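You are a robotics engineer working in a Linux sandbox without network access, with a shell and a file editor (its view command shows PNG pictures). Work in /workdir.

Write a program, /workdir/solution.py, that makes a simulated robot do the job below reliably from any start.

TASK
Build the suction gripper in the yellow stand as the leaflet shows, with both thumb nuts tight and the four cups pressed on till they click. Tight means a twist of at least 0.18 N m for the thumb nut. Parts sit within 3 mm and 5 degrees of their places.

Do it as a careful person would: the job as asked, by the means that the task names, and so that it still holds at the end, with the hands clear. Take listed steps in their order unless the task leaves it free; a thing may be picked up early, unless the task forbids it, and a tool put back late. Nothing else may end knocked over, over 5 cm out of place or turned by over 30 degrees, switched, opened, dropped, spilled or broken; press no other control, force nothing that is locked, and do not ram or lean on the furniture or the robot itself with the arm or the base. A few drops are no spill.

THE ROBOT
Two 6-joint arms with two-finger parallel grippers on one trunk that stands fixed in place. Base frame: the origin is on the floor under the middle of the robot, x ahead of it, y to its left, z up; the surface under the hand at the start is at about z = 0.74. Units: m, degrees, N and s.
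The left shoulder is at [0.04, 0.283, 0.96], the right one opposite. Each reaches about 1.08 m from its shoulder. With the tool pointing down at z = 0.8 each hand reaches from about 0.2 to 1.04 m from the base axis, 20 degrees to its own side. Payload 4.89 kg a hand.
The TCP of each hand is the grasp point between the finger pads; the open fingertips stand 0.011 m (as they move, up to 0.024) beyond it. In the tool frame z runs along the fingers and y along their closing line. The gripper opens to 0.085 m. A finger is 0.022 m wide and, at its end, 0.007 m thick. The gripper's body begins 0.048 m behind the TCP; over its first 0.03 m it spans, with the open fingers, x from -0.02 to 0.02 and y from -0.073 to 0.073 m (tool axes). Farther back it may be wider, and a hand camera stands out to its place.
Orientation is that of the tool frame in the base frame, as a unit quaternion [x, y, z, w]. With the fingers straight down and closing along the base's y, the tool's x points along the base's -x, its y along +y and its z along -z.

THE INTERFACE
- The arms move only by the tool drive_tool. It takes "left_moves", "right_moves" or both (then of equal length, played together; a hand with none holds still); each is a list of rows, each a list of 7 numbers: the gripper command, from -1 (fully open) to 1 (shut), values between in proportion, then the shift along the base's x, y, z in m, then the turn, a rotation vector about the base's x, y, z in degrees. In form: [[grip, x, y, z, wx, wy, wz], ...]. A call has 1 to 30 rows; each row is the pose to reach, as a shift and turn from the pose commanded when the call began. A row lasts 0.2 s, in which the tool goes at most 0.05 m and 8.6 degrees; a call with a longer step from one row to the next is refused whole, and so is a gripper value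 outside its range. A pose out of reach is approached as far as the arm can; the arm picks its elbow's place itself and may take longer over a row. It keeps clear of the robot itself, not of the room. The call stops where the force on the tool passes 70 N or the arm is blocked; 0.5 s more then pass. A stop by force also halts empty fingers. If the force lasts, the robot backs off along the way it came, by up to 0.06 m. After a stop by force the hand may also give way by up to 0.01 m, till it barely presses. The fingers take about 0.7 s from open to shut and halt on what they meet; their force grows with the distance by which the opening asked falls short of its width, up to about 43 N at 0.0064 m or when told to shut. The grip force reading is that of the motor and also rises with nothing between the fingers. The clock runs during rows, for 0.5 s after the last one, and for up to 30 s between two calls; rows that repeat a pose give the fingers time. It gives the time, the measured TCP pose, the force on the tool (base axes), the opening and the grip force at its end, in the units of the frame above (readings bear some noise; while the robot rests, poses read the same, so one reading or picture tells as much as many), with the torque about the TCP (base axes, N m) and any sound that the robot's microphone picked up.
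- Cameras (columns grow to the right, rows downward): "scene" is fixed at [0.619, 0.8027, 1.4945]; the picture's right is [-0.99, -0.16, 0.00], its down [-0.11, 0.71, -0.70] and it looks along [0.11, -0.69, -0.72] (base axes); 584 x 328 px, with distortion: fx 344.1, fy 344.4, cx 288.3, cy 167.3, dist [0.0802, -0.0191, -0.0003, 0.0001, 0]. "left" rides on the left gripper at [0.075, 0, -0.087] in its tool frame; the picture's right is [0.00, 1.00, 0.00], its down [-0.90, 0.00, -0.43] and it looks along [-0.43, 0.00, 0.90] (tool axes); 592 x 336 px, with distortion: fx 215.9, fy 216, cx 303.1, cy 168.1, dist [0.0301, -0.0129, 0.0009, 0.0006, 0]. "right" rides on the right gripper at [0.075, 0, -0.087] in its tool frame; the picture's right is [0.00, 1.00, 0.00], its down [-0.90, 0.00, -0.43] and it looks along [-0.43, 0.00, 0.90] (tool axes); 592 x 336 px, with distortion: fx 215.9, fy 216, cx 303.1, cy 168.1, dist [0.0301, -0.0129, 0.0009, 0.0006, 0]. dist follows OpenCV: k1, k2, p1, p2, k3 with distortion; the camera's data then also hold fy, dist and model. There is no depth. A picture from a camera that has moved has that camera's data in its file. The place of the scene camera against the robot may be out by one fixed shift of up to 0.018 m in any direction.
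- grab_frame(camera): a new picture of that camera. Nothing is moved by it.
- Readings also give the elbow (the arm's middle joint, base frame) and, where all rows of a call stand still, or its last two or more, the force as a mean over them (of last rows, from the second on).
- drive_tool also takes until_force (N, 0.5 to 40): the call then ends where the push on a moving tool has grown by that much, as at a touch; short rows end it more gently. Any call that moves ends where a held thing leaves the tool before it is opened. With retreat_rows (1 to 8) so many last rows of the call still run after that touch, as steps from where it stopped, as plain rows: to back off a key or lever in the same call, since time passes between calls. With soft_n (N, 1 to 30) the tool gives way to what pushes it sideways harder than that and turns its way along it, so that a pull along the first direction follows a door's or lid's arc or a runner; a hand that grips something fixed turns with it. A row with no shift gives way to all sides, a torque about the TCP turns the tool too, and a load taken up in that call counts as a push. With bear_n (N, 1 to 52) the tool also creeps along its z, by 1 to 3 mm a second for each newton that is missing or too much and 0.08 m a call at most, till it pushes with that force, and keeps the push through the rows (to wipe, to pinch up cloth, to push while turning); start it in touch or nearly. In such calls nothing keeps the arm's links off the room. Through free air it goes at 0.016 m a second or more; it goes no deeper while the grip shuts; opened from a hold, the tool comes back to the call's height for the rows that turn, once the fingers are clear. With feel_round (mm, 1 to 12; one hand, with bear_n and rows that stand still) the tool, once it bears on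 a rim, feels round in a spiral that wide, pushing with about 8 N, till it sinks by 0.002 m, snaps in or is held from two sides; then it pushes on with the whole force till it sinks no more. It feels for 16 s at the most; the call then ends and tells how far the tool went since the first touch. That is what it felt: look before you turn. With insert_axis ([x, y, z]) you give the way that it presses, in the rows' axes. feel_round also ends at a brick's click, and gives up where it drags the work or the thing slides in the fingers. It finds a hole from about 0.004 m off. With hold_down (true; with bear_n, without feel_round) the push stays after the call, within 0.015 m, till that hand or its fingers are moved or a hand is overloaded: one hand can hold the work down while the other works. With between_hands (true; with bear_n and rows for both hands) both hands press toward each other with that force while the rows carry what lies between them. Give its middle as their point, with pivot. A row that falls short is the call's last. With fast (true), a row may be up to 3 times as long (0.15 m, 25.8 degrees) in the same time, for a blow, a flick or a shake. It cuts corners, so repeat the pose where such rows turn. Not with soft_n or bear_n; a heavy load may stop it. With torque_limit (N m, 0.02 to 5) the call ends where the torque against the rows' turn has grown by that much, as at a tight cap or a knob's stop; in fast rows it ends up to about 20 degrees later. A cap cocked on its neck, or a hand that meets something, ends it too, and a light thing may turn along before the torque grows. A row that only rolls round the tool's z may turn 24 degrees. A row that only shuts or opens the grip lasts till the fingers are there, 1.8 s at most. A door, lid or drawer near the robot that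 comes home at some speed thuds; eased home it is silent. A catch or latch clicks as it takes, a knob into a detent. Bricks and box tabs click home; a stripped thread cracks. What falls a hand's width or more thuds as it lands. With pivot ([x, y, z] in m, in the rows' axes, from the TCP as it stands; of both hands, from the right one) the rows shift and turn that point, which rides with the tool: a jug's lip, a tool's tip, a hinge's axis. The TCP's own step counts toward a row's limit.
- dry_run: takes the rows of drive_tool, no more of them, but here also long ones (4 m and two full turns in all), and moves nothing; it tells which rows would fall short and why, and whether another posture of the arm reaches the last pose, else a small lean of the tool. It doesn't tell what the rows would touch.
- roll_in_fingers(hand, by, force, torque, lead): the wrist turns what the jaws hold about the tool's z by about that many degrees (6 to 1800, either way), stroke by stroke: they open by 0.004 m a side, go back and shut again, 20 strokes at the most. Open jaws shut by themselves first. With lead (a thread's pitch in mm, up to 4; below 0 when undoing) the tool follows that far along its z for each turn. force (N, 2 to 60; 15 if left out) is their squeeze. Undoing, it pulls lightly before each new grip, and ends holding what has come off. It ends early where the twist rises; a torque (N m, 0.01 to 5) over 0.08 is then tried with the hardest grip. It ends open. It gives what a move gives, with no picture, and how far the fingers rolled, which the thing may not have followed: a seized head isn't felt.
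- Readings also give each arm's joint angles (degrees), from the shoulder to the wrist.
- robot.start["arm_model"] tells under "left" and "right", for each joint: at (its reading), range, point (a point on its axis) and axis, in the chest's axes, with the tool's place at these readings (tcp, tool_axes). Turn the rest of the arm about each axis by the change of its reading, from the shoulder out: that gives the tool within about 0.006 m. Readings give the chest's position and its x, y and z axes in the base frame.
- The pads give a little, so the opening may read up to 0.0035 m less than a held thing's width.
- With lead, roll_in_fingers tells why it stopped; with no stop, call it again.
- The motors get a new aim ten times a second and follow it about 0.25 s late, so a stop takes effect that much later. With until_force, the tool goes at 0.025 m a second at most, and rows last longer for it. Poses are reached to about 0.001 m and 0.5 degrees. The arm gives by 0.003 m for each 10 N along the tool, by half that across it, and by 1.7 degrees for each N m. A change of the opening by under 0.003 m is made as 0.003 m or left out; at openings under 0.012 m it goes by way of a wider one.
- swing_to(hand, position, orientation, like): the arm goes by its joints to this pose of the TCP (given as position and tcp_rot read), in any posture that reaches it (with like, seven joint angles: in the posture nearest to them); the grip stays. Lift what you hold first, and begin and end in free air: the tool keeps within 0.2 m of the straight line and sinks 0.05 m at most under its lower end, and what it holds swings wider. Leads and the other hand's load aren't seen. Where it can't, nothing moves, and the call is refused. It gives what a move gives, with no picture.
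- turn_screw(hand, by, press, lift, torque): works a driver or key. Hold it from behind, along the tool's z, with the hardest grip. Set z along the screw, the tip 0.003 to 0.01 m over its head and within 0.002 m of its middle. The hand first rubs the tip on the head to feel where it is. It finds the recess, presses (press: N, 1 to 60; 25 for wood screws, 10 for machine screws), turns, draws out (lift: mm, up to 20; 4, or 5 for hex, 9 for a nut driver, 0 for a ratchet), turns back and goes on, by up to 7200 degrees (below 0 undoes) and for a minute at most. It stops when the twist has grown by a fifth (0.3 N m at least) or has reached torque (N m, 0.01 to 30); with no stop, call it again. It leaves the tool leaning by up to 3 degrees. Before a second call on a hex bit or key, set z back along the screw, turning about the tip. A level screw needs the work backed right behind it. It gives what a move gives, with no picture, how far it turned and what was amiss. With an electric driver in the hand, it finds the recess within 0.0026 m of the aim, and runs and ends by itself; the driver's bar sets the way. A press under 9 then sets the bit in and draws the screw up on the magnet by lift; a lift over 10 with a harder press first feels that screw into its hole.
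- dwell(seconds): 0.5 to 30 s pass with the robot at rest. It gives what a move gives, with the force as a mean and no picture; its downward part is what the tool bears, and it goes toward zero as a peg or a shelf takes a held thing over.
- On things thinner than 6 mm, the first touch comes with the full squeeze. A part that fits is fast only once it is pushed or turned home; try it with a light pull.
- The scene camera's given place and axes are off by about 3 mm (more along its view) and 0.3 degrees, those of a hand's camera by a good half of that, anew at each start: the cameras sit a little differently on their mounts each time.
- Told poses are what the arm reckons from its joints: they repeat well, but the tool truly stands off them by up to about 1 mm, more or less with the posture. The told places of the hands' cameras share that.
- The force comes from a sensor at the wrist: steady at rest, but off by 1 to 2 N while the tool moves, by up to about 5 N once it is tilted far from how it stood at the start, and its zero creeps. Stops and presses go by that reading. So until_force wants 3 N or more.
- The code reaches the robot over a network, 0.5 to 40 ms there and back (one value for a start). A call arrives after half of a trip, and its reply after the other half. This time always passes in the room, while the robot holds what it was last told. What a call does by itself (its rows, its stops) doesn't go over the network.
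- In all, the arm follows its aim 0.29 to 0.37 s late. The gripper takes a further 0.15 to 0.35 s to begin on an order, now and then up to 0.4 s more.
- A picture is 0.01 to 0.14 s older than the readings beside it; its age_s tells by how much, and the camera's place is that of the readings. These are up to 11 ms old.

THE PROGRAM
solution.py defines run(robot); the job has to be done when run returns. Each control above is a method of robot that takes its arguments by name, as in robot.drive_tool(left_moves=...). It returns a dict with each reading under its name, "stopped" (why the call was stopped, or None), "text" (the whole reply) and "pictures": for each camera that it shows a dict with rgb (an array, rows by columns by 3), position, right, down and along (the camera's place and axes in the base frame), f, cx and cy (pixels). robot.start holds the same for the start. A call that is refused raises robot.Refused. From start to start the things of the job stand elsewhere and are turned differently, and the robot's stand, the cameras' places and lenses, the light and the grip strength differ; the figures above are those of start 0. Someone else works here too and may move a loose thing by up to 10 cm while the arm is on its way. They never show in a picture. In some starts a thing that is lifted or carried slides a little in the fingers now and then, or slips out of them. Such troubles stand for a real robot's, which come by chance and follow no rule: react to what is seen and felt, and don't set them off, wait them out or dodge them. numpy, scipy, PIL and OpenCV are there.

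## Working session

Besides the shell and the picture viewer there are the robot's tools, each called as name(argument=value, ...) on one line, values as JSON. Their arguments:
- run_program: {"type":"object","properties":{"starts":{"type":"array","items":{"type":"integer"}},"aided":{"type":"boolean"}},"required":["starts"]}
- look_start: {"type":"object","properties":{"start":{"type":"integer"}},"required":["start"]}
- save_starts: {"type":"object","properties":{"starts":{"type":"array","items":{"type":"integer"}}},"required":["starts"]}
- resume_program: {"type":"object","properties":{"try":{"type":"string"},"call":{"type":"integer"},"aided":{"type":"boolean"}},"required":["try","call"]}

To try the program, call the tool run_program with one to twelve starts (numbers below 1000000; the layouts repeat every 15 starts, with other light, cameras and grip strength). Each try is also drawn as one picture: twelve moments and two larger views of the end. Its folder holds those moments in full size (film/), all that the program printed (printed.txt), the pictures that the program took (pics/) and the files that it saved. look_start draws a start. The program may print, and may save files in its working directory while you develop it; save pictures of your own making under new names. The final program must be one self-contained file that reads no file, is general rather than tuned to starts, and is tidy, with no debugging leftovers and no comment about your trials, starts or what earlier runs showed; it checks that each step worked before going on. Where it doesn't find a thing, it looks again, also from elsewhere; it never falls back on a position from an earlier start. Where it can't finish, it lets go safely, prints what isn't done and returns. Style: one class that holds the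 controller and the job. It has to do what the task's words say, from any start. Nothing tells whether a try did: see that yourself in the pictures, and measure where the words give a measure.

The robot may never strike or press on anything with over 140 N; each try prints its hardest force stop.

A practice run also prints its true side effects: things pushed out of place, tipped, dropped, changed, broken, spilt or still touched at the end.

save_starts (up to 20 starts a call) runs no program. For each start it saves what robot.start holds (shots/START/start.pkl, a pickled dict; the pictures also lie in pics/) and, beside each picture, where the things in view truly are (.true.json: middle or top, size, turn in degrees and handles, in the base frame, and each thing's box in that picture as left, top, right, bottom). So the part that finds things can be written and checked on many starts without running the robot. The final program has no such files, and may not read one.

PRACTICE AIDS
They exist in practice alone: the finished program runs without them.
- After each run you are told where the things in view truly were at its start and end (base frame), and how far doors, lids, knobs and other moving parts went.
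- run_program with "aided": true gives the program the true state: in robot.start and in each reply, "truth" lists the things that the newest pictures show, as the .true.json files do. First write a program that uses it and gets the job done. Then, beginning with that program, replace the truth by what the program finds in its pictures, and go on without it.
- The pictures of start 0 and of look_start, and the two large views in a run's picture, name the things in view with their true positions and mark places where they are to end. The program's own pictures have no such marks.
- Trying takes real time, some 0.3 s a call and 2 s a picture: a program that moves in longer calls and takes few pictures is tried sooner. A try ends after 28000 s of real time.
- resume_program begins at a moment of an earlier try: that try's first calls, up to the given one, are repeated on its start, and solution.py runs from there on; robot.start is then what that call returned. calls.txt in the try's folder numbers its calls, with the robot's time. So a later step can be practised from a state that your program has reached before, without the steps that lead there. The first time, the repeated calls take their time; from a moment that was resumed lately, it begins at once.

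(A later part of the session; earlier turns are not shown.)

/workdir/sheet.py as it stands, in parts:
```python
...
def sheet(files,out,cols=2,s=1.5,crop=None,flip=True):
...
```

View /workdir/pics/a.png

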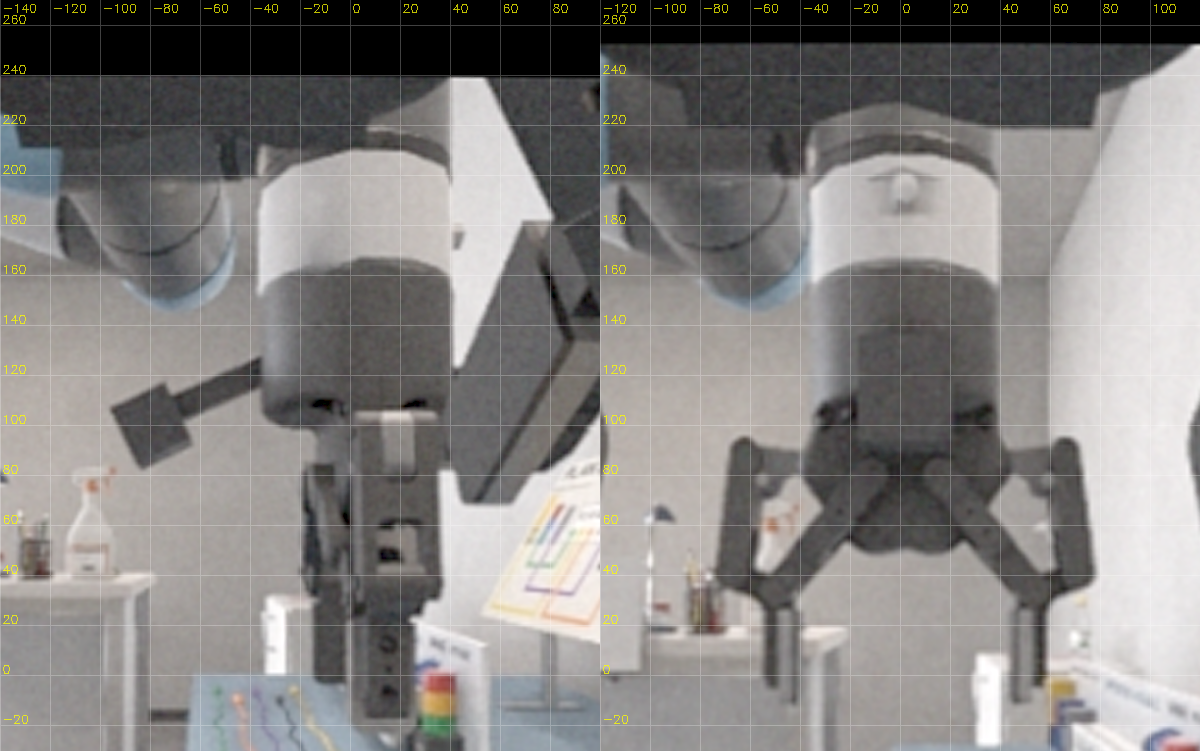

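```bash
cd /workdir; ls; cat geo.py; cat truth.py; cat sheet.py; cat last.sh
```

```text
e1.py
e2.py
e3.py
e4.py
e5.py
e6.py
e7.py
geo.py
last.sh
pics
runs
sheet.py
shots
solution.py
start0
truth.py
xlib.py
ylib.py
import numpy as np, cv2, pickle, json
class Cam:
    def __init__(s,p):
        s.rgb=p.get('rgb'); s.pos=np.array(p['position'],float)
        s.R=np.array([p['right'],p['down'],p['along']],float)
        u,_,vt=np.linalg.svd(s.R); s.R=u@vt
        s.K=np.array([[p['f'],0,p['cx']],[0,p.get('fy',p['f']),p['cy']],[0,0,1.]]); s.d=np.array(p.get('dist',[0]*5),float)
    def proj(s,P):
        P=np.asarray(P,float); q=(P.reshape(-1,3)-s.pos)@s.R.T
        x=q[:,0]/q[:,2];y=q[:,1]/q[:,2];r=x*x+y*y;k1,k2,p1,p2,k3=s.d
        f=1+k1*r+k2*r*r+k3*r**3
        xd=x*f+2*p1*x*y+p2*(r+2*x*x);yd=y*f+p1*(r+2*y*y)+2*p2*x*y
        return np.stack([s.K[0,0]*xd+s.K[0,2],s.K[1,1]*yd+s.K[1,2]],-1).reshape(P.shape[:-1]+(2,))
    def ray(s,uv):
        n=cv2.undistortPoints(np.asarray(uv,float).reshape(-1,1,2),s.K,s.d).reshape(-1,2)
        return np.c_[n,np.ones(len(n))]@s.R
    def at(s,uv,z):
        r=s.ray(uv); return s.pos+r*((z-s.pos[2])/r[:,2])[:,None]
    def ortho(s,x0,x1,y0,y1,z,res):
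        # rows: x from far to near; columns: y from left to right
        X,Y=np.meshgrid(np.arange(x1,x0,-res),np.arange(y1,y0,-res),indexing='ij')
        uv=s.proj(np.stack([X,Y,np.full_like(X,z)],-1)).astype(np.float32)
        return cv2.remap(s.rgb,uv[...,0],uv[...,1],cv2.INTER_CUBIC)
def start(n): return pickle.load(open(f'shots/{n}/start.pkl','rb'))
def load(path):
    p=json.load(open(path[:-4]+'.json')); p['rgb']=cv2.imread(path)[...,::-1].copy(); return Cam(p)
def save(path,rgb): cv2.imwrite(path,np.ascontiguousarray(rgb[...,::-1]))
def plane(c,o,u,v,ur,vr,res=0.0002,grid=0.01,gain=1.0):
    o,u,v=map(np.array,(o,u,v))
    U,V=np.meshgrid(np.arange(ur[0],ur[1],res),np.arange(vr[1],vr[0],-res))
    uv=c.proj(o+U[...,None]*u+V[...,None]*v).astype(np.float32)
    im=cv2.remap(c.rgb,uv[...,0],uv[...,1],cv2.INTER_CUBIC)
    im=np.clip(255*(im/255.)**(1/gain),0,255).astype(np.uint8)
    ov=im.copy()
    for k in range(int(np.ceil(ur[0]/grid)),int(ur[1]/grid)+1):
        x=int(round((k*grid-ur[0])/res)); cv2.line(ov,(x,0),(x,9999),(255,255,255),1); cv2.putText(im,str(round(k*grid*1000)),(x+2,12),0,0.4,(255,255,0),1)
    for k in range(int(np.ceil(vr[0]/grid)),int(vr[1]/grid)+1):
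        y=int(round((vr[1]-k*grid)/res)); cv2.line(ov,(0,y),(9999,y),(255,255,255),1); cv2.putText(im,str(round(k*grid*1000)),(2,y-2),0,0.4,(255,255,0),1)
    return cv2.addWeighted(im,0.75,ov,0.25,0)
def dirs(yaw):
    a=np.radians(yaw); return np.array([np.cos(a),np.sin(a),0]),np.array([-np.sin(a),np.cos(a),0])
import json,sys
def things(s):
    T={}
    for c in ['scene','left','right']:
        try: d=json.load(open(f'shots/{s}/pics/000_{c}.true.json'))
        except Exception: continue
        for t in d['things']: T[(t['name'],tuple(t['centre']))]=t
    return list(T.values())
if __name__=='__main__':
  import pickle
  for s in range(15):
    st=pickle.load(open(f'shots/{s}/start.pkl','rb'))
    print('start',s,'L',st['left_position'],'R',st['right_position'],'chest',st['chest position'],st['chest axes'][0], 'scene',st['pictures']['scene']['position'],st['pictures']['scene']['rgb'].shape,st['pictures']['left']['rgb'].shape, st['pictures']['left']['f'])
    by={}
    for t in things(s): by.setdefault(t['name'],[]).append(t)
    for n,l in sorted(by.items()): print('   ',n,[(t['centre'][0],t['centre'][1],t['foot_top_z'][0])+((t['yaw'],) if t['size'][0]>.1 else ()) for t in l], l[0]['size'])
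import cv2,numpy as np,sys,glob,os
def sheet(files,out,cols=2,s=1.5,crop=None,flip=True):
    a=[]
    for f in files:
        im=cv2.imread(f)
        if crop: im=im[crop[1]:crop[3],crop[0]:crop[2]]
        if flip and 'scene' not in f: im=im[::-1,::-1]
        im=cv2.resize(im,None,fx=s,fy=s,interpolation=cv2.INTER_CUBIC); cv2.putText(im,os.path.basename(f)[:-4],(4,18),0,0.6,(0,255,255),2); a.append(im)
    H=max(i.shape[0] for i in a);W=max(i.shape[1] for i in a)
    a=[cv2.copyMakeBorder(i,0,H-i.shape[0],0,W-i.shape[1],0) for i in a]
    while len(a)%cols: a.append(a[0]*0)
    cv2.imwrite(out,np.vstack([np.hstack(a[i:i+cols]) for i in range(0,len(a),cols)]))
d=$(ls -d /workdir/runs/* | tail -1); echo $d; date; cat $d/printed.txt; tail -1 $d/calls.txt
```

```bash
cd /workdir; cat xlib.py; cat ylib.py; cat e7.py
```

```text
import numpy as np, cv2, pickle, time
from scipy.spatial.transform import Rotation as Rot
DOWN=Rot.from_quat([0,1,0,0])
def ori(yaw=0,pitch=0,roll=0):
    # pitch>0 : fingers lean to +x
    return Rot.from_euler('z',yaw,degrees=True)*Rot.from_euler('y',-pitch,degrees=True)*Rot.from_euler('x',roll,degrees=True)*DOWN
CAMP=np.array([0.075,0,-0.087])
class X:
    def __init__(s,robot):
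        s.r=robot; s.last=robot.start; s.grip={'left':-1,'right':-1}; s.n=0
    def pos(s,h): return np.array(s.last[h+'_position'])
    def rot(s,h): return Rot.from_quat(s.last[h+'_tcp_rot'])
    def drive(s,h,rows,**k):
        s.last=s.r.drive_tool(**{h+'_moves':[[float(v) for v in r] for r in rows]},**k)
        if s.last['stopped']: print('stopped:',s.last['stopped'])
        return s.last
    def go(s,h,p=None,R=None,grip=None,step=0.045,**k):
        if grip is not None: s.grip[h]=grip
        p=s.pos(h) if p is None else np.array(p,float); R=s.rot(h) if R is None else R
        while True:
            d=p-s.pos(h); w=(R*s.rot(h).inv()).as_rotvec(degrees=True)
            n=max(1,int(np.ceil(np.linalg.norm(d)/step)),int(np.ceil(np.linalg.norm(w)/8)))
            m=min(n,30)
            s.drive(h,[[s.grip[h],*(d*(i+1)/n),*(w*(i+1)/n)] for i in range(m)],**k)
            if m==n or s.last['stopped']: break
        return s.last
    def look(s,h,campos,R):
        s.go(h,np.array(campos)-R.apply(CAMP),R)
        return s.snap(h)
    def snap(s,h):
        r=s.r.grab_frame(camera=h); return r['pictures'][h]
    def show(s,h,tag=''):
        l=s.last; print(tag,'t',l['time_s'],'p',l[h+'_position'],'q',l[h+'_tcp_rot'],'F',l[h+'_ft_force'],'T',l[h+'_ft_torque'],'w',l[h+'_gripper_width'],'gf',l[h+'_gripper_force'])
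def elbow(h,p,R):
    sg=1 if h=='left' else -1
    z=R.apply([0,0,1]); w=np.array(p)-0.242*z-np.array([0.06,0.42*sg,0.96])
    r=np.hypot(w[0],w[1]); a=np.arctan2(w[1],w[0])+sg*np.arcsin(0.134/r)
    f=np.array([np.cos(a),np.sin(a),0]); n=np.array([-f[1],f[0],0])
    l=np.cross(z,n); l/=np.linalg.norm(l)
    v=w-0.1*l; d=np.hypot(v@f,v[2])
    c=(d*d-0.425**2-0.392**2)/(2*0.425*0.392)
    return np.degrees(np.arccos(c)) if c<1 else -1000*(d-0.817)
def G(w): return 1-2*w/0.085
def still(x,h,n=3,grip=None,**k):
    if grip is not None: x.grip[h]=grip
    return x.drive(h,[[x.grip[h],0,0,0,0,0,0]]*n,**k)
def rel(x,h,d,n=1,w=(0,0,0),**k):
    return x.drive(h,[[x.grip[h],*(np.array(d)*(i+1)/n),*(np.array(w)*(i+1)/n)] for i in range(n)],**k)
def fine(x,h,p,R,grip=None):
    x.go(h,p,R,grip); still(x,h,2); x.go(h,p,R); still(x,h,2)
def extra(x):
    std=('time_s','left_','right_','chest','left joints','right joints')
    print('   >>',[l for l in x.last['text'].split('\n') if not l.startswith(std)], [k for k in x.last if not k.startswith(std)])
import numpy as np, cv2, pickle, time
from scipy.spatial.transform import Rotation as Rot
DOWN=Rot.from_quat([0,1,0,0])
def ori(yaw=0,pitch=0,roll=0):
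    return Rot.from_euler('z',yaw,degrees=True)*Rot.from_euler('y',-pitch,degrees=True)*Rot.from_euler('x',roll,degrees=True)*DOWN
def G(w): return float(np.clip(1-2*w/0.085,-1,1))
def tip(w): return 0.0243-0.05715+np.sqrt(0.05715**2-(w/2-0.0055)**2)
class Y:
    def __init__(s,robot):
        s.r=robot; s.last=robot.start; s.grip={h:G(s.last[h+'_gripper_width']) for h in('left','right')}; s.p={};s.R={}
        for h in s.grip: s.sync(h)
    def sync(s,h): s.p[h]=s.pos(h); s.R[h]=s.rot(h)
    def pos(s,h): return np.array(s.last[h+'_position'])
    def rot(s,h): return Rot.from_quat(s.last[h+'_tcp_rot'])
    def go(s,h,p=None,R=None,w=None,step=0.045,settle=1,**k):
        if w is not None: s.grip[h]=G(w)
        p=s.p[h] if p is None else np.array(p,float); R=s.R[h] if R is None else R
        while True:
            d=p-s.p[h]; v=(R*s.R[h].inv()).as_rotvec(degrees=True)
            n=max(1,int(np.ceil(np.linalg.norm(d)/step)),int(np.ceil(np.linalg.norm(v)/8)))
            m=min(n+settle,30); f=[min(1,(i+1)/n) for i in range(m)]
            s.last=s.r.drive_tool(**{h+'_moves':[[s.grip[h],*map(float,d*t),*map(float,v*t)] for t in f]},**k)
            if s.last['stopped']:
                t=(s.pos(h)-s.p[h])@d/max(d@d,1e-12); print('   stopped:',s.last['stopped'][:90])
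            else: t=f[-1]
            s.p[h]=s.p[h]+d*t; s.R[h]=Rot.from_rotvec(v*t,degrees=True)*s.R[h]
            if f[-1]==1 or s.last['stopped']: break
        return s.last
    def by(s,h,d,**k): return s.go(h,s.p[h]+np.array(d),**k)
    def fine(s,h,p,R):
        p=np.array(p); s.go(h,p+[0,0,0.004],R,settle=0); s.go(h,p,R)
        for i in range(2):
            e=p-s.pos(h)
            if np.hypot(*e[:2])<0.00025: break
            q=s.p[h]+e; s.go(h,q+[0,0,0.003],settle=0); s.go(h,q)
    def jaw(s,h,w): return s.go(h,w=w,settle=0)
    def still(s,h,n=3): return s.go(h,settle=n-1)
    def snap(s,h): return s.r.grab_frame(camera=h)['pictures'][h]
    def show(s,h,tag=''):
        l=s.last; print(tag,'t',l['time_s'],'p',l[h+'_position'],'F',l[h+'_ft_force'],'T',l[h+'_ft_torque'],'w',l[h+'_gripper_width'],'gf',l[h+'_gripper_force'])
        std=('time_s','left_','right_','chest','left joints','right joints','stopped in row')
        e=[t for t in l['text'].split('\n') if not t.startswith(std)]
        if e: print('   >>',e)
    def down(s,h,dist,F=4,step=0.002): return s.by(h,[0,0,-dist],step=step,settle=0,until_force=F)
    def pick(s,h,xy,tipz,d,R,sq=0.007,op=None,z0=0.74):
        z=R.apply([0,0,1]); t=np.array([*xy,z0+tipz])-z*tip(d)
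        s.go(h,[*s.p[h][:2],0.90],settle=0); s.go(h,[t[0]-0.01,t[1],0.88],R,w=op or d+0.02); s.go(h,t+[0,0,0.045]); s.snap(h); s.fine(h,t,R)
        s.jaw(h,max(d-sq,0)); s.still(h,2); s.show(h,'grip'); s.snap(h); s.by(h,[0,0,0.02],step=0.01); s.go(h,[s.p[h][0]-0.01,s.p[h][1],0.88]); s.still(h); s.show(h,'lifted')
    def put(s,h,xy,tipz,d,R,F=3,z0=0.74,over=0.012,deep=0.006,op=0.012):
        z=R.apply([0,0,1]); t=np.array([*xy,z0+tipz])-z*tip(d)
        s.go(h,[t[0],t[1],0.88],R); s.fine(h,t+[0,0,over],R); s.still(h); s.show(h,'over'); s.snap(h)
        s.down(h,over+deep,F); s.show(h,f'down (expected z {t[2]:.4f})'); s.still(h); s.show(h,'still'); s.snap(h)
        if op: s.jaw(h,d+op); s.by(h,[0,0,0.02],step=0.01); s.go(h,[s.p[h][0],s.p[h][1],0.88]); s.snap(h)
def run(robot):
    y=Y(robot); h='left'; S=np.array([0.8497,0.1106]); R=ori(-90)
    y.go(h,[0.8,0.3,0.92],ori())
    y.go(h,[0.85,0.3,0.90],ori(0,20))
    y.pick(h,[1.008,0.217],0.017,0.026,ori(-10,22))
    y.put(h,[0.70,0.28],0.017,0.026,ori(-10,22))
    y.pick(h,[0.70,0.28],0.017,0.026,ori(0))
    y.put(h,S+[0,0.068],0.017,0.026,R,F=4,z0=0.814,over=0.018,op=0)
    for i in range(4):
        y.last=robot.roll_in_fingers(hand=h,by=1800,force=20,torque=0.25,lead=1.0); y.show(h,'roll'); print(y.last['left_tcp_rot'],y.last['stopped']); y.snap(h)
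        if y.last['stopped']: break
    y.sync(h); y.grip[h]=G(0.04); y.by(h,[0,0,0.03]); y.go(h,[0.8,0.2,0.92],ori())
    y.go(h,[0.80,0.178,0.89],ori(0,40),w=0.085); y.snap(h)
    y.go(h,[0.70,0.2,0.95],ori(0,0))
    y.go('right',[0.64,0.02,1.02],ori(90,60),w=0.085); y.snap('right')
    y.go(h,[0.64,0.25,0.97],ori(-90,0)); y.snap('right')
```

```bash
cd /workdir; python3 truth.py; ls runs/004_start0/pics | head -100; cat shots/0/pics/000_left.true.json | head -60
```

```text
start 0 L [0.5168, 0.2165, 1.0859] R [0.656, -0.3321, 1.0682] chest [0.0001, -0.0002, 0.9601] [1.0, -0.0004, 0.0] scene [0.619  0.8027 1.4945] (328, 584, 3) (336, 592, 3) 215.9
    bellows cup [(0.638, 0.125, 0.74), (0.656, -0.066, 0.74), (0.787, -0.083, 0.74), (0.764, -0.188, 0.74)] [0.04, 0.038, 0.04]
    bronze strainer [(0.789, -0.291, 0.74), (0.939, 0.159, 0.74), (0.679, -0.147, 0.74), (0.867, -0.044, 0.74)] [0.013, 0.013, 0.021]
    cup bar [(0.717, 0.091, 0.74, 89.0)] [0.244, 0.046, 0.033]
    ejector cartridge [(0.963, 0.034, 0.74), (0.721, -0.079, 0.74)] [0.016, 0.016, 0.039]
    ejector housing [(0.906, 0.318, 0.74, 86.0)] [0.17, 0.046, 0.074]
    gasket [(0.783, 0.418, 0.754, -96.0)] [0.17, 0.046, 0.004]
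    silencer [(0.987, -0.103, 0.74)] [0.02, 0.02, 0.039]
    thumb nut [(0.904, 0.486, 0.74), (1.008, 0.217, 0.74)] [0.026, 0.026, 0.027]
start 1 L [0.5315, 0.1797, 1.0758] R [0.6005, -0.2853, 1.0273] chest [0.0, -0.0001, 0.96] [1.0, -0.0004, 0.0] scene [0.8051 0.7877 1.3741] (328, 584, 3) (336, 592, 3) 215.9
    bellows cup [(0.715, -0.289, 0.74), (0.68, -0.102, 0.74), (1.0, -0.051, 0.74), (0.675, -0.228, 0.74)] [0.04, 0.038, 0.04]
    bronze strainer [(0.88, 0.202, 0.74), (0.867, 0.066, 0.748), (0.934, -0.069, 0.74), (0.987, -0.145, 0.74)] [0.013, 0.013, 0.021]
    cup bar [(0.668, 0.1, 0.74, -89.0)] [0.244, 0.046, 0.033]
    ejector cartridge [(0.69, -0.36, 0.74), (0.895, -0.241, 0.745)] [0.016, 0.016, 0.039]
    ejector housing [(0.916, 0.337, 0.74, 105.0)] [0.17, 0.046, 0.074]
    gasket [(0.766, 0.291, 0.754, -111.0)] [0.17, 0.046, 0.004]
    silencer [(0.732, -0.133, 0.74)] [0.02, 0.02, 0.039]
    thumb nut [(0.676, 0.302, 0.74), (0.996, 0.125, 0.74)] [0.026, 0.026, 0.027]
start 2 L [0.6877, 0.2241, 1.0109] R [0.603, -0.32, 1.0677] chest [-0.0, -0.0, 0.96] [1.0, -0.0004, 0.0] scene [ 0.5863 -0.7824  1.3694] (328, 584, 3) (336, 592, 3) 215.9
    bellows cup [(0.78, -0.39, 0.74), (0.775, 0.0, 0.74), (0.641, 0.055, 0.74), (0.786, -0.185, 0.74)] [0.04, 0.038, 0.04]
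    bronze strainer [(0.944, 0.033, 0.74), (1.042, -0.291, 0.74), (0.765, -0.079, 0.74), (0.915, -0.148, 0.74)] [0.013, 0.013, 0.021]
    cup bar [(0.713, 0.042, 0.74, -90.0)] [0.244, 0.046, 0.033]
    ejector cartridge [(0.692, -0.26, 0.74), (0.797, -0.244, 0.74)] [0.016, 0.016, 0.039]
    ejector housing [(0.948, 0.313, 0.74, -74.0)] [0.17, 0.046, 0.074]
    gasket [(0.808, 0.263, 0.754, -99.0)] [0.17, 0.046, 0.004]
    silencer [(1.013, -0.002, 0.74)] [0.02, 0.02, 0.039]
    thumb nut [(0.669, 0.272, 0.74), (0.724, 0.201, 0.74)] [0.026, 0.026, 0.027]
start 3 L [0.5232, 0.2008, 1.0902] R [0.6466, -0.3216, 1.0815] chest [0.0002, 0.0002, 0.9601] [1.0, -0.0004, 0.0] scene [0.5023 0.088  1.7373] (328, 584, 3) (336, 592, 3) 215.9
    bellows cup [(1.017, -0.221, 0.74), (0.942, -0.126, 0.74), (0.776, -0.183, 0.74), (0.666, -0.209, 0.74)] [0.04, 0.038, 0.04]
    bronze strainer [(0.947, -0.066, 0.74), (0.707, -0.267, 0.74), (0.844, 0.03, 0.748), (0.782, -0.245, 0.74)] [0.013, 0.013, 0.021]
    cup bar [(0.692, 0.018, 0.74, -81.0)] [0.244, 0.046, 0.033]
    ejector cartridge [(0.778, -0.382, 0.74), (0.702, -0.325, 0.74)] [0.016, 0.016, 0.039]
    ejector housing [(0.952, 0.283, 0.74, 92.0)] [0.17, 0.046, 0.074]
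    gasket [(0.764, 0.305, 0.754, -84.0)] [0.17, 0.046, 0.004]
    silencer [(0.77, 0.06, 0.74)] [0.02, 0.02, 0.039]
    thumb nut [(0.657, 0.299, 0.74), (0.685, 0.193, 0.74)] [0.026, 0.026, 0.027]
start 4 L [0.6462, 0.2235, 0.9891] R [0.5885, -0.2956, 1.0822] chest [0.0001, 0.0001, 0.9599] [1.0, -0.0004, 0.0] scene [ 0.3454 -0.8334  1.0671] (328, 584, 3) (336, 592, 3) 215.9
    bellows cup [(0.912, 0.097, 0.74), (0.861, -0.09, 0.74), (0.67, -0.182, 0.74), (0.791, -0.128, 0.74)] [0.04, 0.038, 0.04]
    bronze strainer [(0.722, -0.319, 0.74), (0.688, -0.262, 0.74), (0.724, -0.182, 0.74), (0.826, -0.352, 0.74)] [0.013, 0.013, 0.021]
    cup bar [(0.739, 0.114, 0.74, -83.0)] [0.244, 0.046, 0.033]
    ejector cartridge [(0.959, 0.08, 0.74), (0.787, -0.281, 0.74)] [0.016, 0.016, 0.039]
    ejector housing [(0.961, 0.437, 0.74, 41.0)] [0.17, 0.046, 0.074]
    gasket [(0.815, 0.325, 0.754, -90.0)] [0.17, 0.046, 0.004]
    silencer [(0.652, -0.07, 0.74)] [0.02, 0.02, 0.039]
    thumb nut [(0.938, 0.2, 0.74), (0.689, 0.34, 0.74)] [0.026, 0.026, 0.027]
start 5 L [0.5252, 0.196, 1.0364] R [0.6537, -0.3502, 0.9933] chest [-0.0001, -0.0, 0.9601] [1.0, -0.0004, 0.0] scene [ 0.2814 -0.8306  1.0744] (328, 584, 3) (336, 592, 3) 215.9
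    bellows cup [(0.663, -0.247, 0.74), (0.951, -0.118, 0.74), (0.977, -0.047, 0.74), (0.738, -0.301, 0.74)] [0.04, 0.038, 0.04]
    bronze strainer [(0.763, 0.112, 0.74), (0.831, -0.146, 0.74), (0.869, -0.389, 0.74), (0.753, -0.116, 0.74)] [0.013, 0.013, 0.021]
    cup bar [(0.699, 0.042, 0.74, -88.0)] [0.244, 0.046, 0.033]
    ejector cartridge [(0.788, -0.274, 0.74), (0.696, -0.39, 0.74)] [0.016, 0.016, 0.039]
    ejector housing [(0.957, 0.294, 0.74, 13.0)] [0.17, 0.046, 0.074]
    gasket [(0.794, 0.246, 0.754, -74.0)] [0.17, 0.046, 0.004]
    silencer [(0.981, -0.344, 0.74)] [0.02, 0.02, 0.039]
    thumb nut [(0.658, 0.264, 0.74), (0.905, 0.113, 0.74)] [0.026, 0.026, 0.027]
start 6 L [0.5384, 0.1564, 1.0137] R [0.7111, -0.3693, 1.0041] chest [-0.0, -0.0001, 0.9599] [1.0, -0.0004, 0.0] scene [0.4934 0.7328 1.4397] (328, 584, 3) (336, 592, 3) 215.9
    bellows cup [(0.76, 0.102, 0.74), (0.85, -0.409, 0.74), (0.943, 0.064, 0.74), (0.946, -0.11, 0.74)] [0.04, 0.038, 0.04]
    bronze strainer [(0.683, -0.319, 0.74), (0.86, 0.05, 0.748), (0.786, -0.257, 0.74), (0.766, -0.34, 0.74)] [0.013, 0.013, 0.021]
    cup bar [(0.68, 0.001, 0.74, -90.0)] [0.244, 0.046, 0.033]
    ejector cartridge [(0.975, -0.262, 0.74), (0.747, -0.049, 0.74)] [0.016, 0.016, 0.039]
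    ejector housing [(0.949, 0.35, 0.74, 83.0)] [0.17, 0.046, 0.074]
    gasket [(0.755, 0.23, 0.754, -75.0)] [0.17, 0.046, 0.004]
    silencer [(0.707, -0.196, 0.74)] [0.02, 0.02, 0.039]
    thumb nut [(0.71, 0.358, 0.74), (1.007, 0.146, 0.74)] [0.026, 0.026, 0.027]
start 7 L [0.6465, 0.3884, 1.0713] R [0.5832, -0.1941, 1.0512] chest [0.0001, 0.0001, 0.96] [1.0, -0.0004, 0.0] scene [ 0.7388 -0.598   1.4049] (328, 584, 3) (336, 592, 3) 215.9
    bellows cup [(0.728, -0.046, 0.74), (0.856, -0.253, 0.74), (0.94, 0.05, 0.74), (0.751, -0.183, 0.74)] [0.04, 0.038, 0.04]
    bronze strainer [(0.773, 0.133, 0.74), (0.831, 0.191, 0.748), (1.049, -0.155, 0.74), (0.801, -0.006, 0.74)] [0.013, 0.013, 0.021]
    cup bar [(0.72, 0.153, 0.74, 92.0)] [0.244, 0.046, 0.033]
    ejector cartridge [(0.72, -0.098, 0.74), (0.781, 0.091, 0.74)] [0.016, 0.016, 0.039]
    ejector housing [(0.96, 0.266, 0.74, 88.0)] [0.17, 0.046, 0.074]
    gasket [(0.851, 0.438, 0.754, -70.0)] [0.17, 0.046, 0.004]
    silencer [(0.944, 0.112, 0.74)] [0.02, 0.02, 0.039]
    thumb nut [(0.748, 0.544, 0.74), (0.699, 0.343, 0.74)] [0.026, 0.026, 0.027]
start 8 L [0.6943, 0.303, 0.9975] R [0.5129, -0.2255, 1.0173] chest [-0.0, -0.0, 0.96] [1.0, -0.0004, 0.0] scene [ 0.514  -0.0895  1.796 ] (328, 584, 3) (336, 592, 3) 215.9
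    bellows cup [(0.652, -0.258, 0.74), (0.782, -0.16, 0.74), (0.779, -0.379, 0.74), (0.759, -0.271, 0.74)] [0.04, 0.038, 0.04]
    bronze strainer [(0.944, -0.056, 0.74), (0.966, 0.142, 0.74), (0.992, -0.311, 0.74), (0.829, -0.032, 0.748)] [0.013, 0.013, 0.021]
    cup bar [(0.71, 0.184, 0.74, -104.0)] [0.244, 0.046, 0.033]
    ejector cartridge [(0.661, 0.016, 0.74), (0.812, -0.286, 0.74)] [0.016, 0.016, 0.039]
    ejector housing [(0.911, 0.271, 0.74, -103.0)] [0.17, 0.046, 0.074]
    gasket [(0.815, 0.275, 0.754, -90.0)] [0.17, 0.046, 0.004]
    silencer [(0.849, -0.15, 0.74)] [0.02, 0.02, 0.039]
    thumb nut [(0.707, 0.396, 0.74), (1.007, 0.267, 0.74)] [0.026, 0.026, 0.027]
start 9 L [0.5442, 0.1343, 1.0831] R [0.6301, -0.3236, 1.0343] chest [0.0, 0.0001, 0.9599] [1.0, -0.0004, 0.0] scene [0.3641 0.6573 1.3854] (328, 584, 3) (336, 592, 3) 215.9
    bellows cup [(0.914, -0.127, 0.74), (0.73, -0.224, 0.74), (0.947, -0.023, 0.74), (0.707, -0.294, 0.74)] [0.04, 0.038, 0.04]
    bronze strainer [(0.774, 0.013, 0.74), (0.873, -0.394, 0.74), (0.993, -0.32, 0.74), (0.783, -0.151, 0.74)] [0.013, 0.013, 0.021]
    cup bar [(0.668, 0.021, 0.74, -94.0)] [0.244, 0.046, 0.033]
    ejector cartridge [(0.97, -0.099, 0.74), (0.731, -0.133, 0.74)] [0.016, 0.016, 0.039]
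    ejector housing [(0.998, 0.337, 0.74, -166.0)] [0.17, 0.046, 0.074]
    gasket [(0.844, 0.297, 0.754, -78.0)] [0.17, 0.046, 0.004]
    silencer [(0.786, -0.303, 0.74)] [0.02, 0.02, 0.039]
    thumb nut [(0.687, 0.244, 0.74), (0.681, 0.197, 0.74)] [0.026, 0.026, 0.027]
start 10 L [0.6763, 0.3718, 1.0525] R [0.5353, -0.1658, 1.0256] chest [-0.0001, -0.0, 0.96] [1.0, -0.0004, 0.0] scene [ 0.5688 -0.631   1.8968] (328, 584, 3) (336, 592, 3) 215.9
    bellows cup [(0.665, 0.004, 0.74), (0.663, -0.067, 0.74), (0.758, 0.008, 0.74), (0.791, -0.073, 0.74)] [0.04, 0.038, 0.04]
    bronze strainer [(0.769, -0.188, 0.74), (0.754, -0.156, 0.74), (0.978, 0.069, 0.74), (0.666, -0.12, 0.74)] [0.013, 0.013, 0.021]
    cup bar [(0.707, 0.204, 0.74, 74.0)] [0.244, 0.046, 0.033]
    ejector cartridge [(0.737, -0.083, 0.74), (0.968, 0.234, 0.74)] [0.016, 0.016, 0.039]
    ejector housing [(0.927, 0.457, 0.74, -87.0)] [0.17, 0.046, 0.074]
    gasket [(0.758, 0.454, 0.754, -112.0)] [0.17, 0.046, 0.004]
    silencer [(0.965, 0.12, 0.74)] [0.02, 0.02, 0.039]
    thumb nut [(1.056, 0.495, 0.74), (0.783, 0.631, 0.74)] [0.026, 0.026, 0.027]
start 11 L [0.6754, 0.335, 1.0753] R [0.6004, -0.203, 1.0558] chest [-0.0, -0.0, 0.9601] [1.0, -0.0004, 0.0] scene [ 0.2793 -0.7086  1.2461] (328, 584, 3) (336, 592, 3) 215.9
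    bellows cup [(0.637, 0.14, 0.74), (0.805, -0.14, 0.74), (0.666, -0.291, 0.74), (0.956, -0.109, 0.74)] [0.04, 0.038, 0.04]
    bronze strainer [(0.662, -0.014, 0.74), (0.73, -0.225, 0.74), (0.869, -0.139, 0.74), (0.655, -0.125, 0.74)] [0.013, 0.013, 0.021]
    cup bar [(0.723, 0.023, 0.74, -92.0)] [0.244, 0.046, 0.033]
    ejector cartridge [(0.734, -0.283, 0.74), (0.976, -0.181, 0.74)] [0.016, 0.016, 0.039]
    ejector housing [(0.97, 0.363, 0.74, 38.0)] [0.17, 0.046, 0.074]
    gasket [(0.822, 0.278, 0.754, -103.0)] [0.17, 0.046, 0.004]
    silencer [(1.05, -0.286, 0.74)] [0.02, 0.02, 0.039]
    thumb nut [(0.9, 0.127, 0.74), (0.701, 0.237, 0.74)] [0.026, 0.026, 0.027]
start 12 L [0.6244, 0.2523, 1.0027] R [0.5408, -0.2816, 1.0751] chest [-0.0001, 0.0001, 0.9601] [1.0, -0.0004, 0.0] scene [0.5488 0.0802 1.8264] (328, 584, 3) (336, 592, 3) 215.9
    bellows cup [(0.714, -0.087, 0.74), (0.995, 0.033, 0.74), (0.734, -0.334, 0.74), (0.64, -0.323, 0.74)] [0.04, 0.038, 0.04]
    bronze strainer [(0.86, 0.032, 0.748), (0.713, -0.198, 0.74), (1.043, -0.279, 0.74), (0.794, 0.042, 0.74)] [0.013, 0.013, 0.021]
    cup bar [(0.695, 0.202, 0.74, 103.0)] [0.244, 0.046, 0.033]
    ejector cartridge [(1.028, -0.36, 0.74), (1.032, -0.186, 0.74)] [0.016, 0.016, 0.039]
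    ejector housing [(0.956, 0.303, 0.74, 121.0)] [0.17, 0.046, 0.074]
    gasket [(0.832, 0.298, 0.754, -86.0)] [0.17, 0.046, 0.004]
    silencer [(0.775, -0.247, 0.74)] [0.02, 0.02, 0.039]
    thumb nut [(0.807, 0.427, 0.74), (0.737, 0.037, 0.74)] [0.026, 0.026, 0.027]
start 13 L [0.6868, 0.3389, 1.0117] R [0.6633, -0.2719, 1.0818] chest [-0.0002, -0.0001, 0.9603] [1.0, -0.0004, 0.0] scene [ 0.6536 -0.6728  1.4077] (328, 584, 3) (336, 592, 3) 215.9
    bellows cup [(0.671, 0.115, 0.74), (0.664, -0.071, 0.74), (0.734, -0.063, 0.74), (0.994, -0.21, 0.74)] [0.04, 0.038, 0.04]
    bronze strainer [(0.747, -0.005, 0.74), (0.799, -0.059, 0.74), (0.813, -0.268, 0.74), (0.861, -0.293, 0.74)] [0.013, 0.013, 0.021]
    cup bar [(0.961, 0.07, 0.74, -101.0)] [0.244, 0.046, 0.033]
    ejector cartridge [(1.002, -0.273, 0.74), (0.948, -0.286, 0.74)] [0.016, 0.016, 0.039]
    ejector housing [(0.701, 0.261, 0.74, 97.0)] [0.17, 0.046, 0.074]
    gasket [(0.845, 0.346, 0.754, -78.0)] [0.17, 0.046, 0.004]
    silencer [(0.73, 0.066, 0.74)] [0.02, 0.02, 0.039]
    thumb nut [(0.717, 0.387, 0.74), (0.854, 0.486, 0.74)] [0.026, 0.026, 0.027]
start 14 L [0.6056, 0.2623, 1.0329] R [0.704, -0.2975, 0.9954] chest [0.0, 0.0003, 0.96] [1.0, -0.0004, 0.0] scene [0.3687 0.7426 1.3721] (328, 584, 3) (336, 592, 3) 215.9
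    bellows cup [(0.717, -0.037, 0.74), (0.954, 0.025, 0.74), (0.8, -0.038, 0.74), (0.786, -0.295, 0.74)] [0.04, 0.038, 0.04]
    bronze strainer [(0.776, -0.14, 0.74), (0.976, -0.214, 0.74), (0.855, 0.101, 0.748), (0.656, -0.168, 0.74)] [0.013, 0.013, 0.021]
    cup bar [(0.717, 0.171, 0.74, -91.0)] [0.244, 0.046, 0.033]
    ejector cartridge [(0.776, -0.223, 0.74), (0.78, 0.172, 0.74)] [0.016, 0.016, 0.039]
    ejector housing [(0.931, 0.251, 0.74, 119.0)] [0.17, 0.046, 0.074]
    gasket [(0.756, 0.404, 0.754, -116.0)] [0.17, 0.046, 0.004]
    silencer [(0.951, 0.111, 0.74)] [0.02, 0.02, 0.039]
    thumb nut [(0.659, 0.106, 0.74), (0.655, 0.316, 0.74)] [0.026, 0.026, 0.027]
000_left.json
000_left.png
000_right.json
000_right.png
000_scene.json
000_scene.png
003_left.json
003_left.png
005_left.json
005_left.png
008_left.json
008_left.png
010_left.json
010_left.png
012_left.json
012_left.png
015_left.json
015_left.png
019_left.json
019_left.png
021_left.json
021_left.png
024_left.json
024_left.png
026_left.json
026_left.png
028_left.json
028_left.png
031_left.json
031_left.png
033_left.json
033_left.png
037_left.json
037_left.png
039_left.json
039_left.png
041_left.json
041_left.png
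043_left.json
043_left.png
046_left.json
046_left.png
051_right.json
051_right.png
053_right.json
053_right.png
055_right.json
055_right.png
058_right.json
058_right.png
060_right.json
060_right.png
062_right.json
062_right.png
065_right.json
065_right.png
067_right.json
067_right.png
072_left.json
072_left.png
074_left.json
074_left.png
{"time_s": 0.0, "things": [{"name": "ejector housing", "centre": [0.906, 0.318, 0.777], "size": [0.17, 0.046, 0.074], "yaw": 86.0, "tilt": 0, "foot_top_z": [0.74, 0.814], "box": [309, 248, 378, 281]}, {"name": "ejector cartridge", "centre": [0.963, 0.034, 0.759], "size": [0.016, 0.016, 0.039], "yaw": 144.0, "tilt": 0, "foot_top_z": [0.74, 0.779], "box": [232, 267, 241, 283]}, {"name": "ejector cartridge", "centre": [0.721, -0.079, 0.759], "size": [0.016, 0.016, 0.039], "yaw": 118.0, "tilt": 0, "foot_top_z": [0.74, 0.779], "box": [164, 194, 181, 209]}, {"name": "silencer", "centre": [0.987, -0.103, 0.759], "size": [0.02, 0.02, 0.039], "yaw": -165.0, "tilt": 0, "foot_top_z": [0.74, 0.779]}, {"name": "gasket", "centre": [0.783, 0.418, 0.756], "size": [0.17, 0.046, 0.004], "yaw": -96.0, "tilt": 0, "foot_top_z": [0.754, 0.758], "box": [350, 211, 426, 230]}, {"name": "cup bar", "centre": [0.717, 0.091, 0.756], "size": [0.244, 0.046, 0.033], "yaw": 89.0, "tilt": 0, "foot_top_z": [0.74, 0.773], "box": [192, 186, 302, 208]}, {"name": "bronze strainer", "centre": [0.789, -0.291, 0.75], "size": [0.013, 0.013, 0.021], "yaw": 144.0, "tilt": 0, "foot_top_z": [0.74, 0.761], "box": [88, 219, 99, 227]}, {"name": "bronze strainer", "centre": [0.939, 0.159, 0.75], "size": [0.013, 0.013, 0.021], "yaw": 27.0, "tilt": 0, "foot_top_z": [0.74, 0.761], "box": [279, 262, 285, 270]}, {"name": "bronze strainer", "centre": [0.679, -0.147, 0.75], "size": [0.013, 0.013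, 0.021], "yaw": 10.0, "tilt": 0, "foot_top_z": [0.74, 0.761], "box": [133, 179, 144, 187]}, {"name": "bronze strainer", "centre": [0.867, -0.044, 0.75], "size": [0.013, 0.013, 0.021], "yaw": 15.0, "tilt": 0, "foot_top_z": [0.74, 0.761]}, {"name": "thumb nut", "centre": [0.904, 0.486, 0.753], "size": [0.026, 0.026, 0.027], "yaw": -138.0, "tilt": 0, "foot_top_z": [0.74, 0.767]}, {"name": "thumb nut", "centre": [1.008, 0.217, 0.753], "size": [0.026, 0.026, 0.027], "yaw": 132.0, "tilt": 0, "foot_top_z": [0.74, 0.767], "box": [299, 278, 308, 292]}, {"name": "bellows cup", "centre": [0.638, 0.125, 0.76], "size": [0.04, 0.038, 0.04], "yaw": 144.0, "tilt": 0, "foot_top_z": [0.74, 0.78], "box": [249, 159, 269, 181]}, {"name": "bellows cup", "centre": [0.656, -0.066, 0.76], "size": [0.04, 0.038, 0.04], "yaw": -85.0, "tilt": 0, "foot_top_z": [0.74, 0.78], "box": [155, 166, 182, 189]}, {"name": "bellows cup", "centre": [0.787, -0.083, 0.76], "size": [0.04, 0.038, 0.04], "yaw": 50.0, "tilt": 0, "foot_top_z": [0.74, 0.78], "box": [164, 215, 188, 237]}, {"name": "bellows cup", "centre": [0.764, -0.188, 0.76], "size": [0.04, 0.038, 0.04], "yaw": -42.0, "tilt": 0, "foot_top_z": [0.74, 0.78], "box": [114, 207, 142, 230]}]}
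```

View /workdir/start0/pics/000_scene.png

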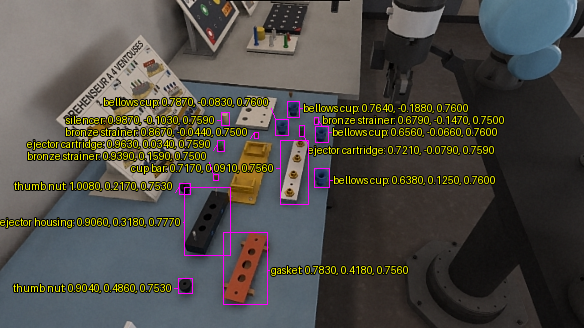

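View /workdir/start0/pics/000_left.png

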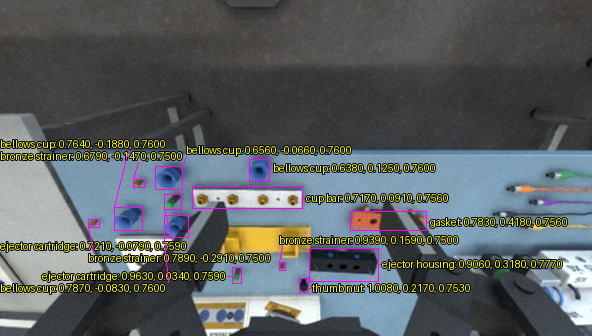

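```bash
cd /workdir; python3 -c "
from sheet import *
f=sorted(glob.glob('runs/004_start0/pics/*.png'))[3:]
print(len(f),[os.path.basename(x) for x in f])
sheet(f[:9],'pics/a.png',3,1.1)
sheet(f[9:18],'pics/b.png',3,1.1)
sheet(f[18:27],'pics/c.png',3,1.1)
"; cat runs/004_start0/calls.txt | head -20; ls runs/*
```

```text
28 ['003_left.png', '005_left.png', '008_left.png', '010_left.png', '012_left.png', '015_left.png', '019_left.png', '021_left.png', '024_left.png', '026_left.png', '028_left.png', '031_left.png', '033_left.png', '037_left.png', '039_left.png', '041_left.png', '043_left.png', '046_left.png', '051_right.png', '053_right.png', '055_right.png', '058_right.png', '060_right.png', '062_right.png', '065_right.png', '067_right.png', '072_left.png', '074_left.png']
1 2.1 s drive_tool
2 3.7 s drive_tool
3 3.7 s grab_frame
4 4.8 s drive_tool
5 4.8 s grab_frame
6 6.2 s drive_tool
7 6.2 s grab_frame
8 7.5 s drive_tool
9 7.5 s grab_frame
10 10.6 s drive_tool
11 10.6 s grab_frame
12 13.0 s drive_tool
13 13.0 s grab_frame
14 16.2 s drive_tool
15 18.6 s drive_tool
16 18.6 s grab_frame
17 21.1 s drive_tool
18 21.1 s grab_frame
19 24.4 s drive_tool
20 24.4 s grab_frame
runs/002_start3:
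pics

runs/003_start0:
calls.txt
film
film.png
pics
printed.txt
solution.py

runs/004_start0:
calls.txt
film
film.png
pics
printed.txt
solution.py

runs/005_start0:
calls.txt
film
film.png
pics
printed.txt
solution.py

runs/006_start0:
calls.txt
film
film.png
pics
printed.txt
solution.py

runs/007_start0:
calls.txt
film
film.png
pics
printed.txt
solution.py

runs/008_start0:
calls.txt
film
film.png
pics
printed.txt
solution.py

runs/009_start0:
calls.txt
film
film.png
pics
printed.txt
solution.py

runs/010_start0:
calls.txt
film
film.png
pics
printed.txt
solution.py
```

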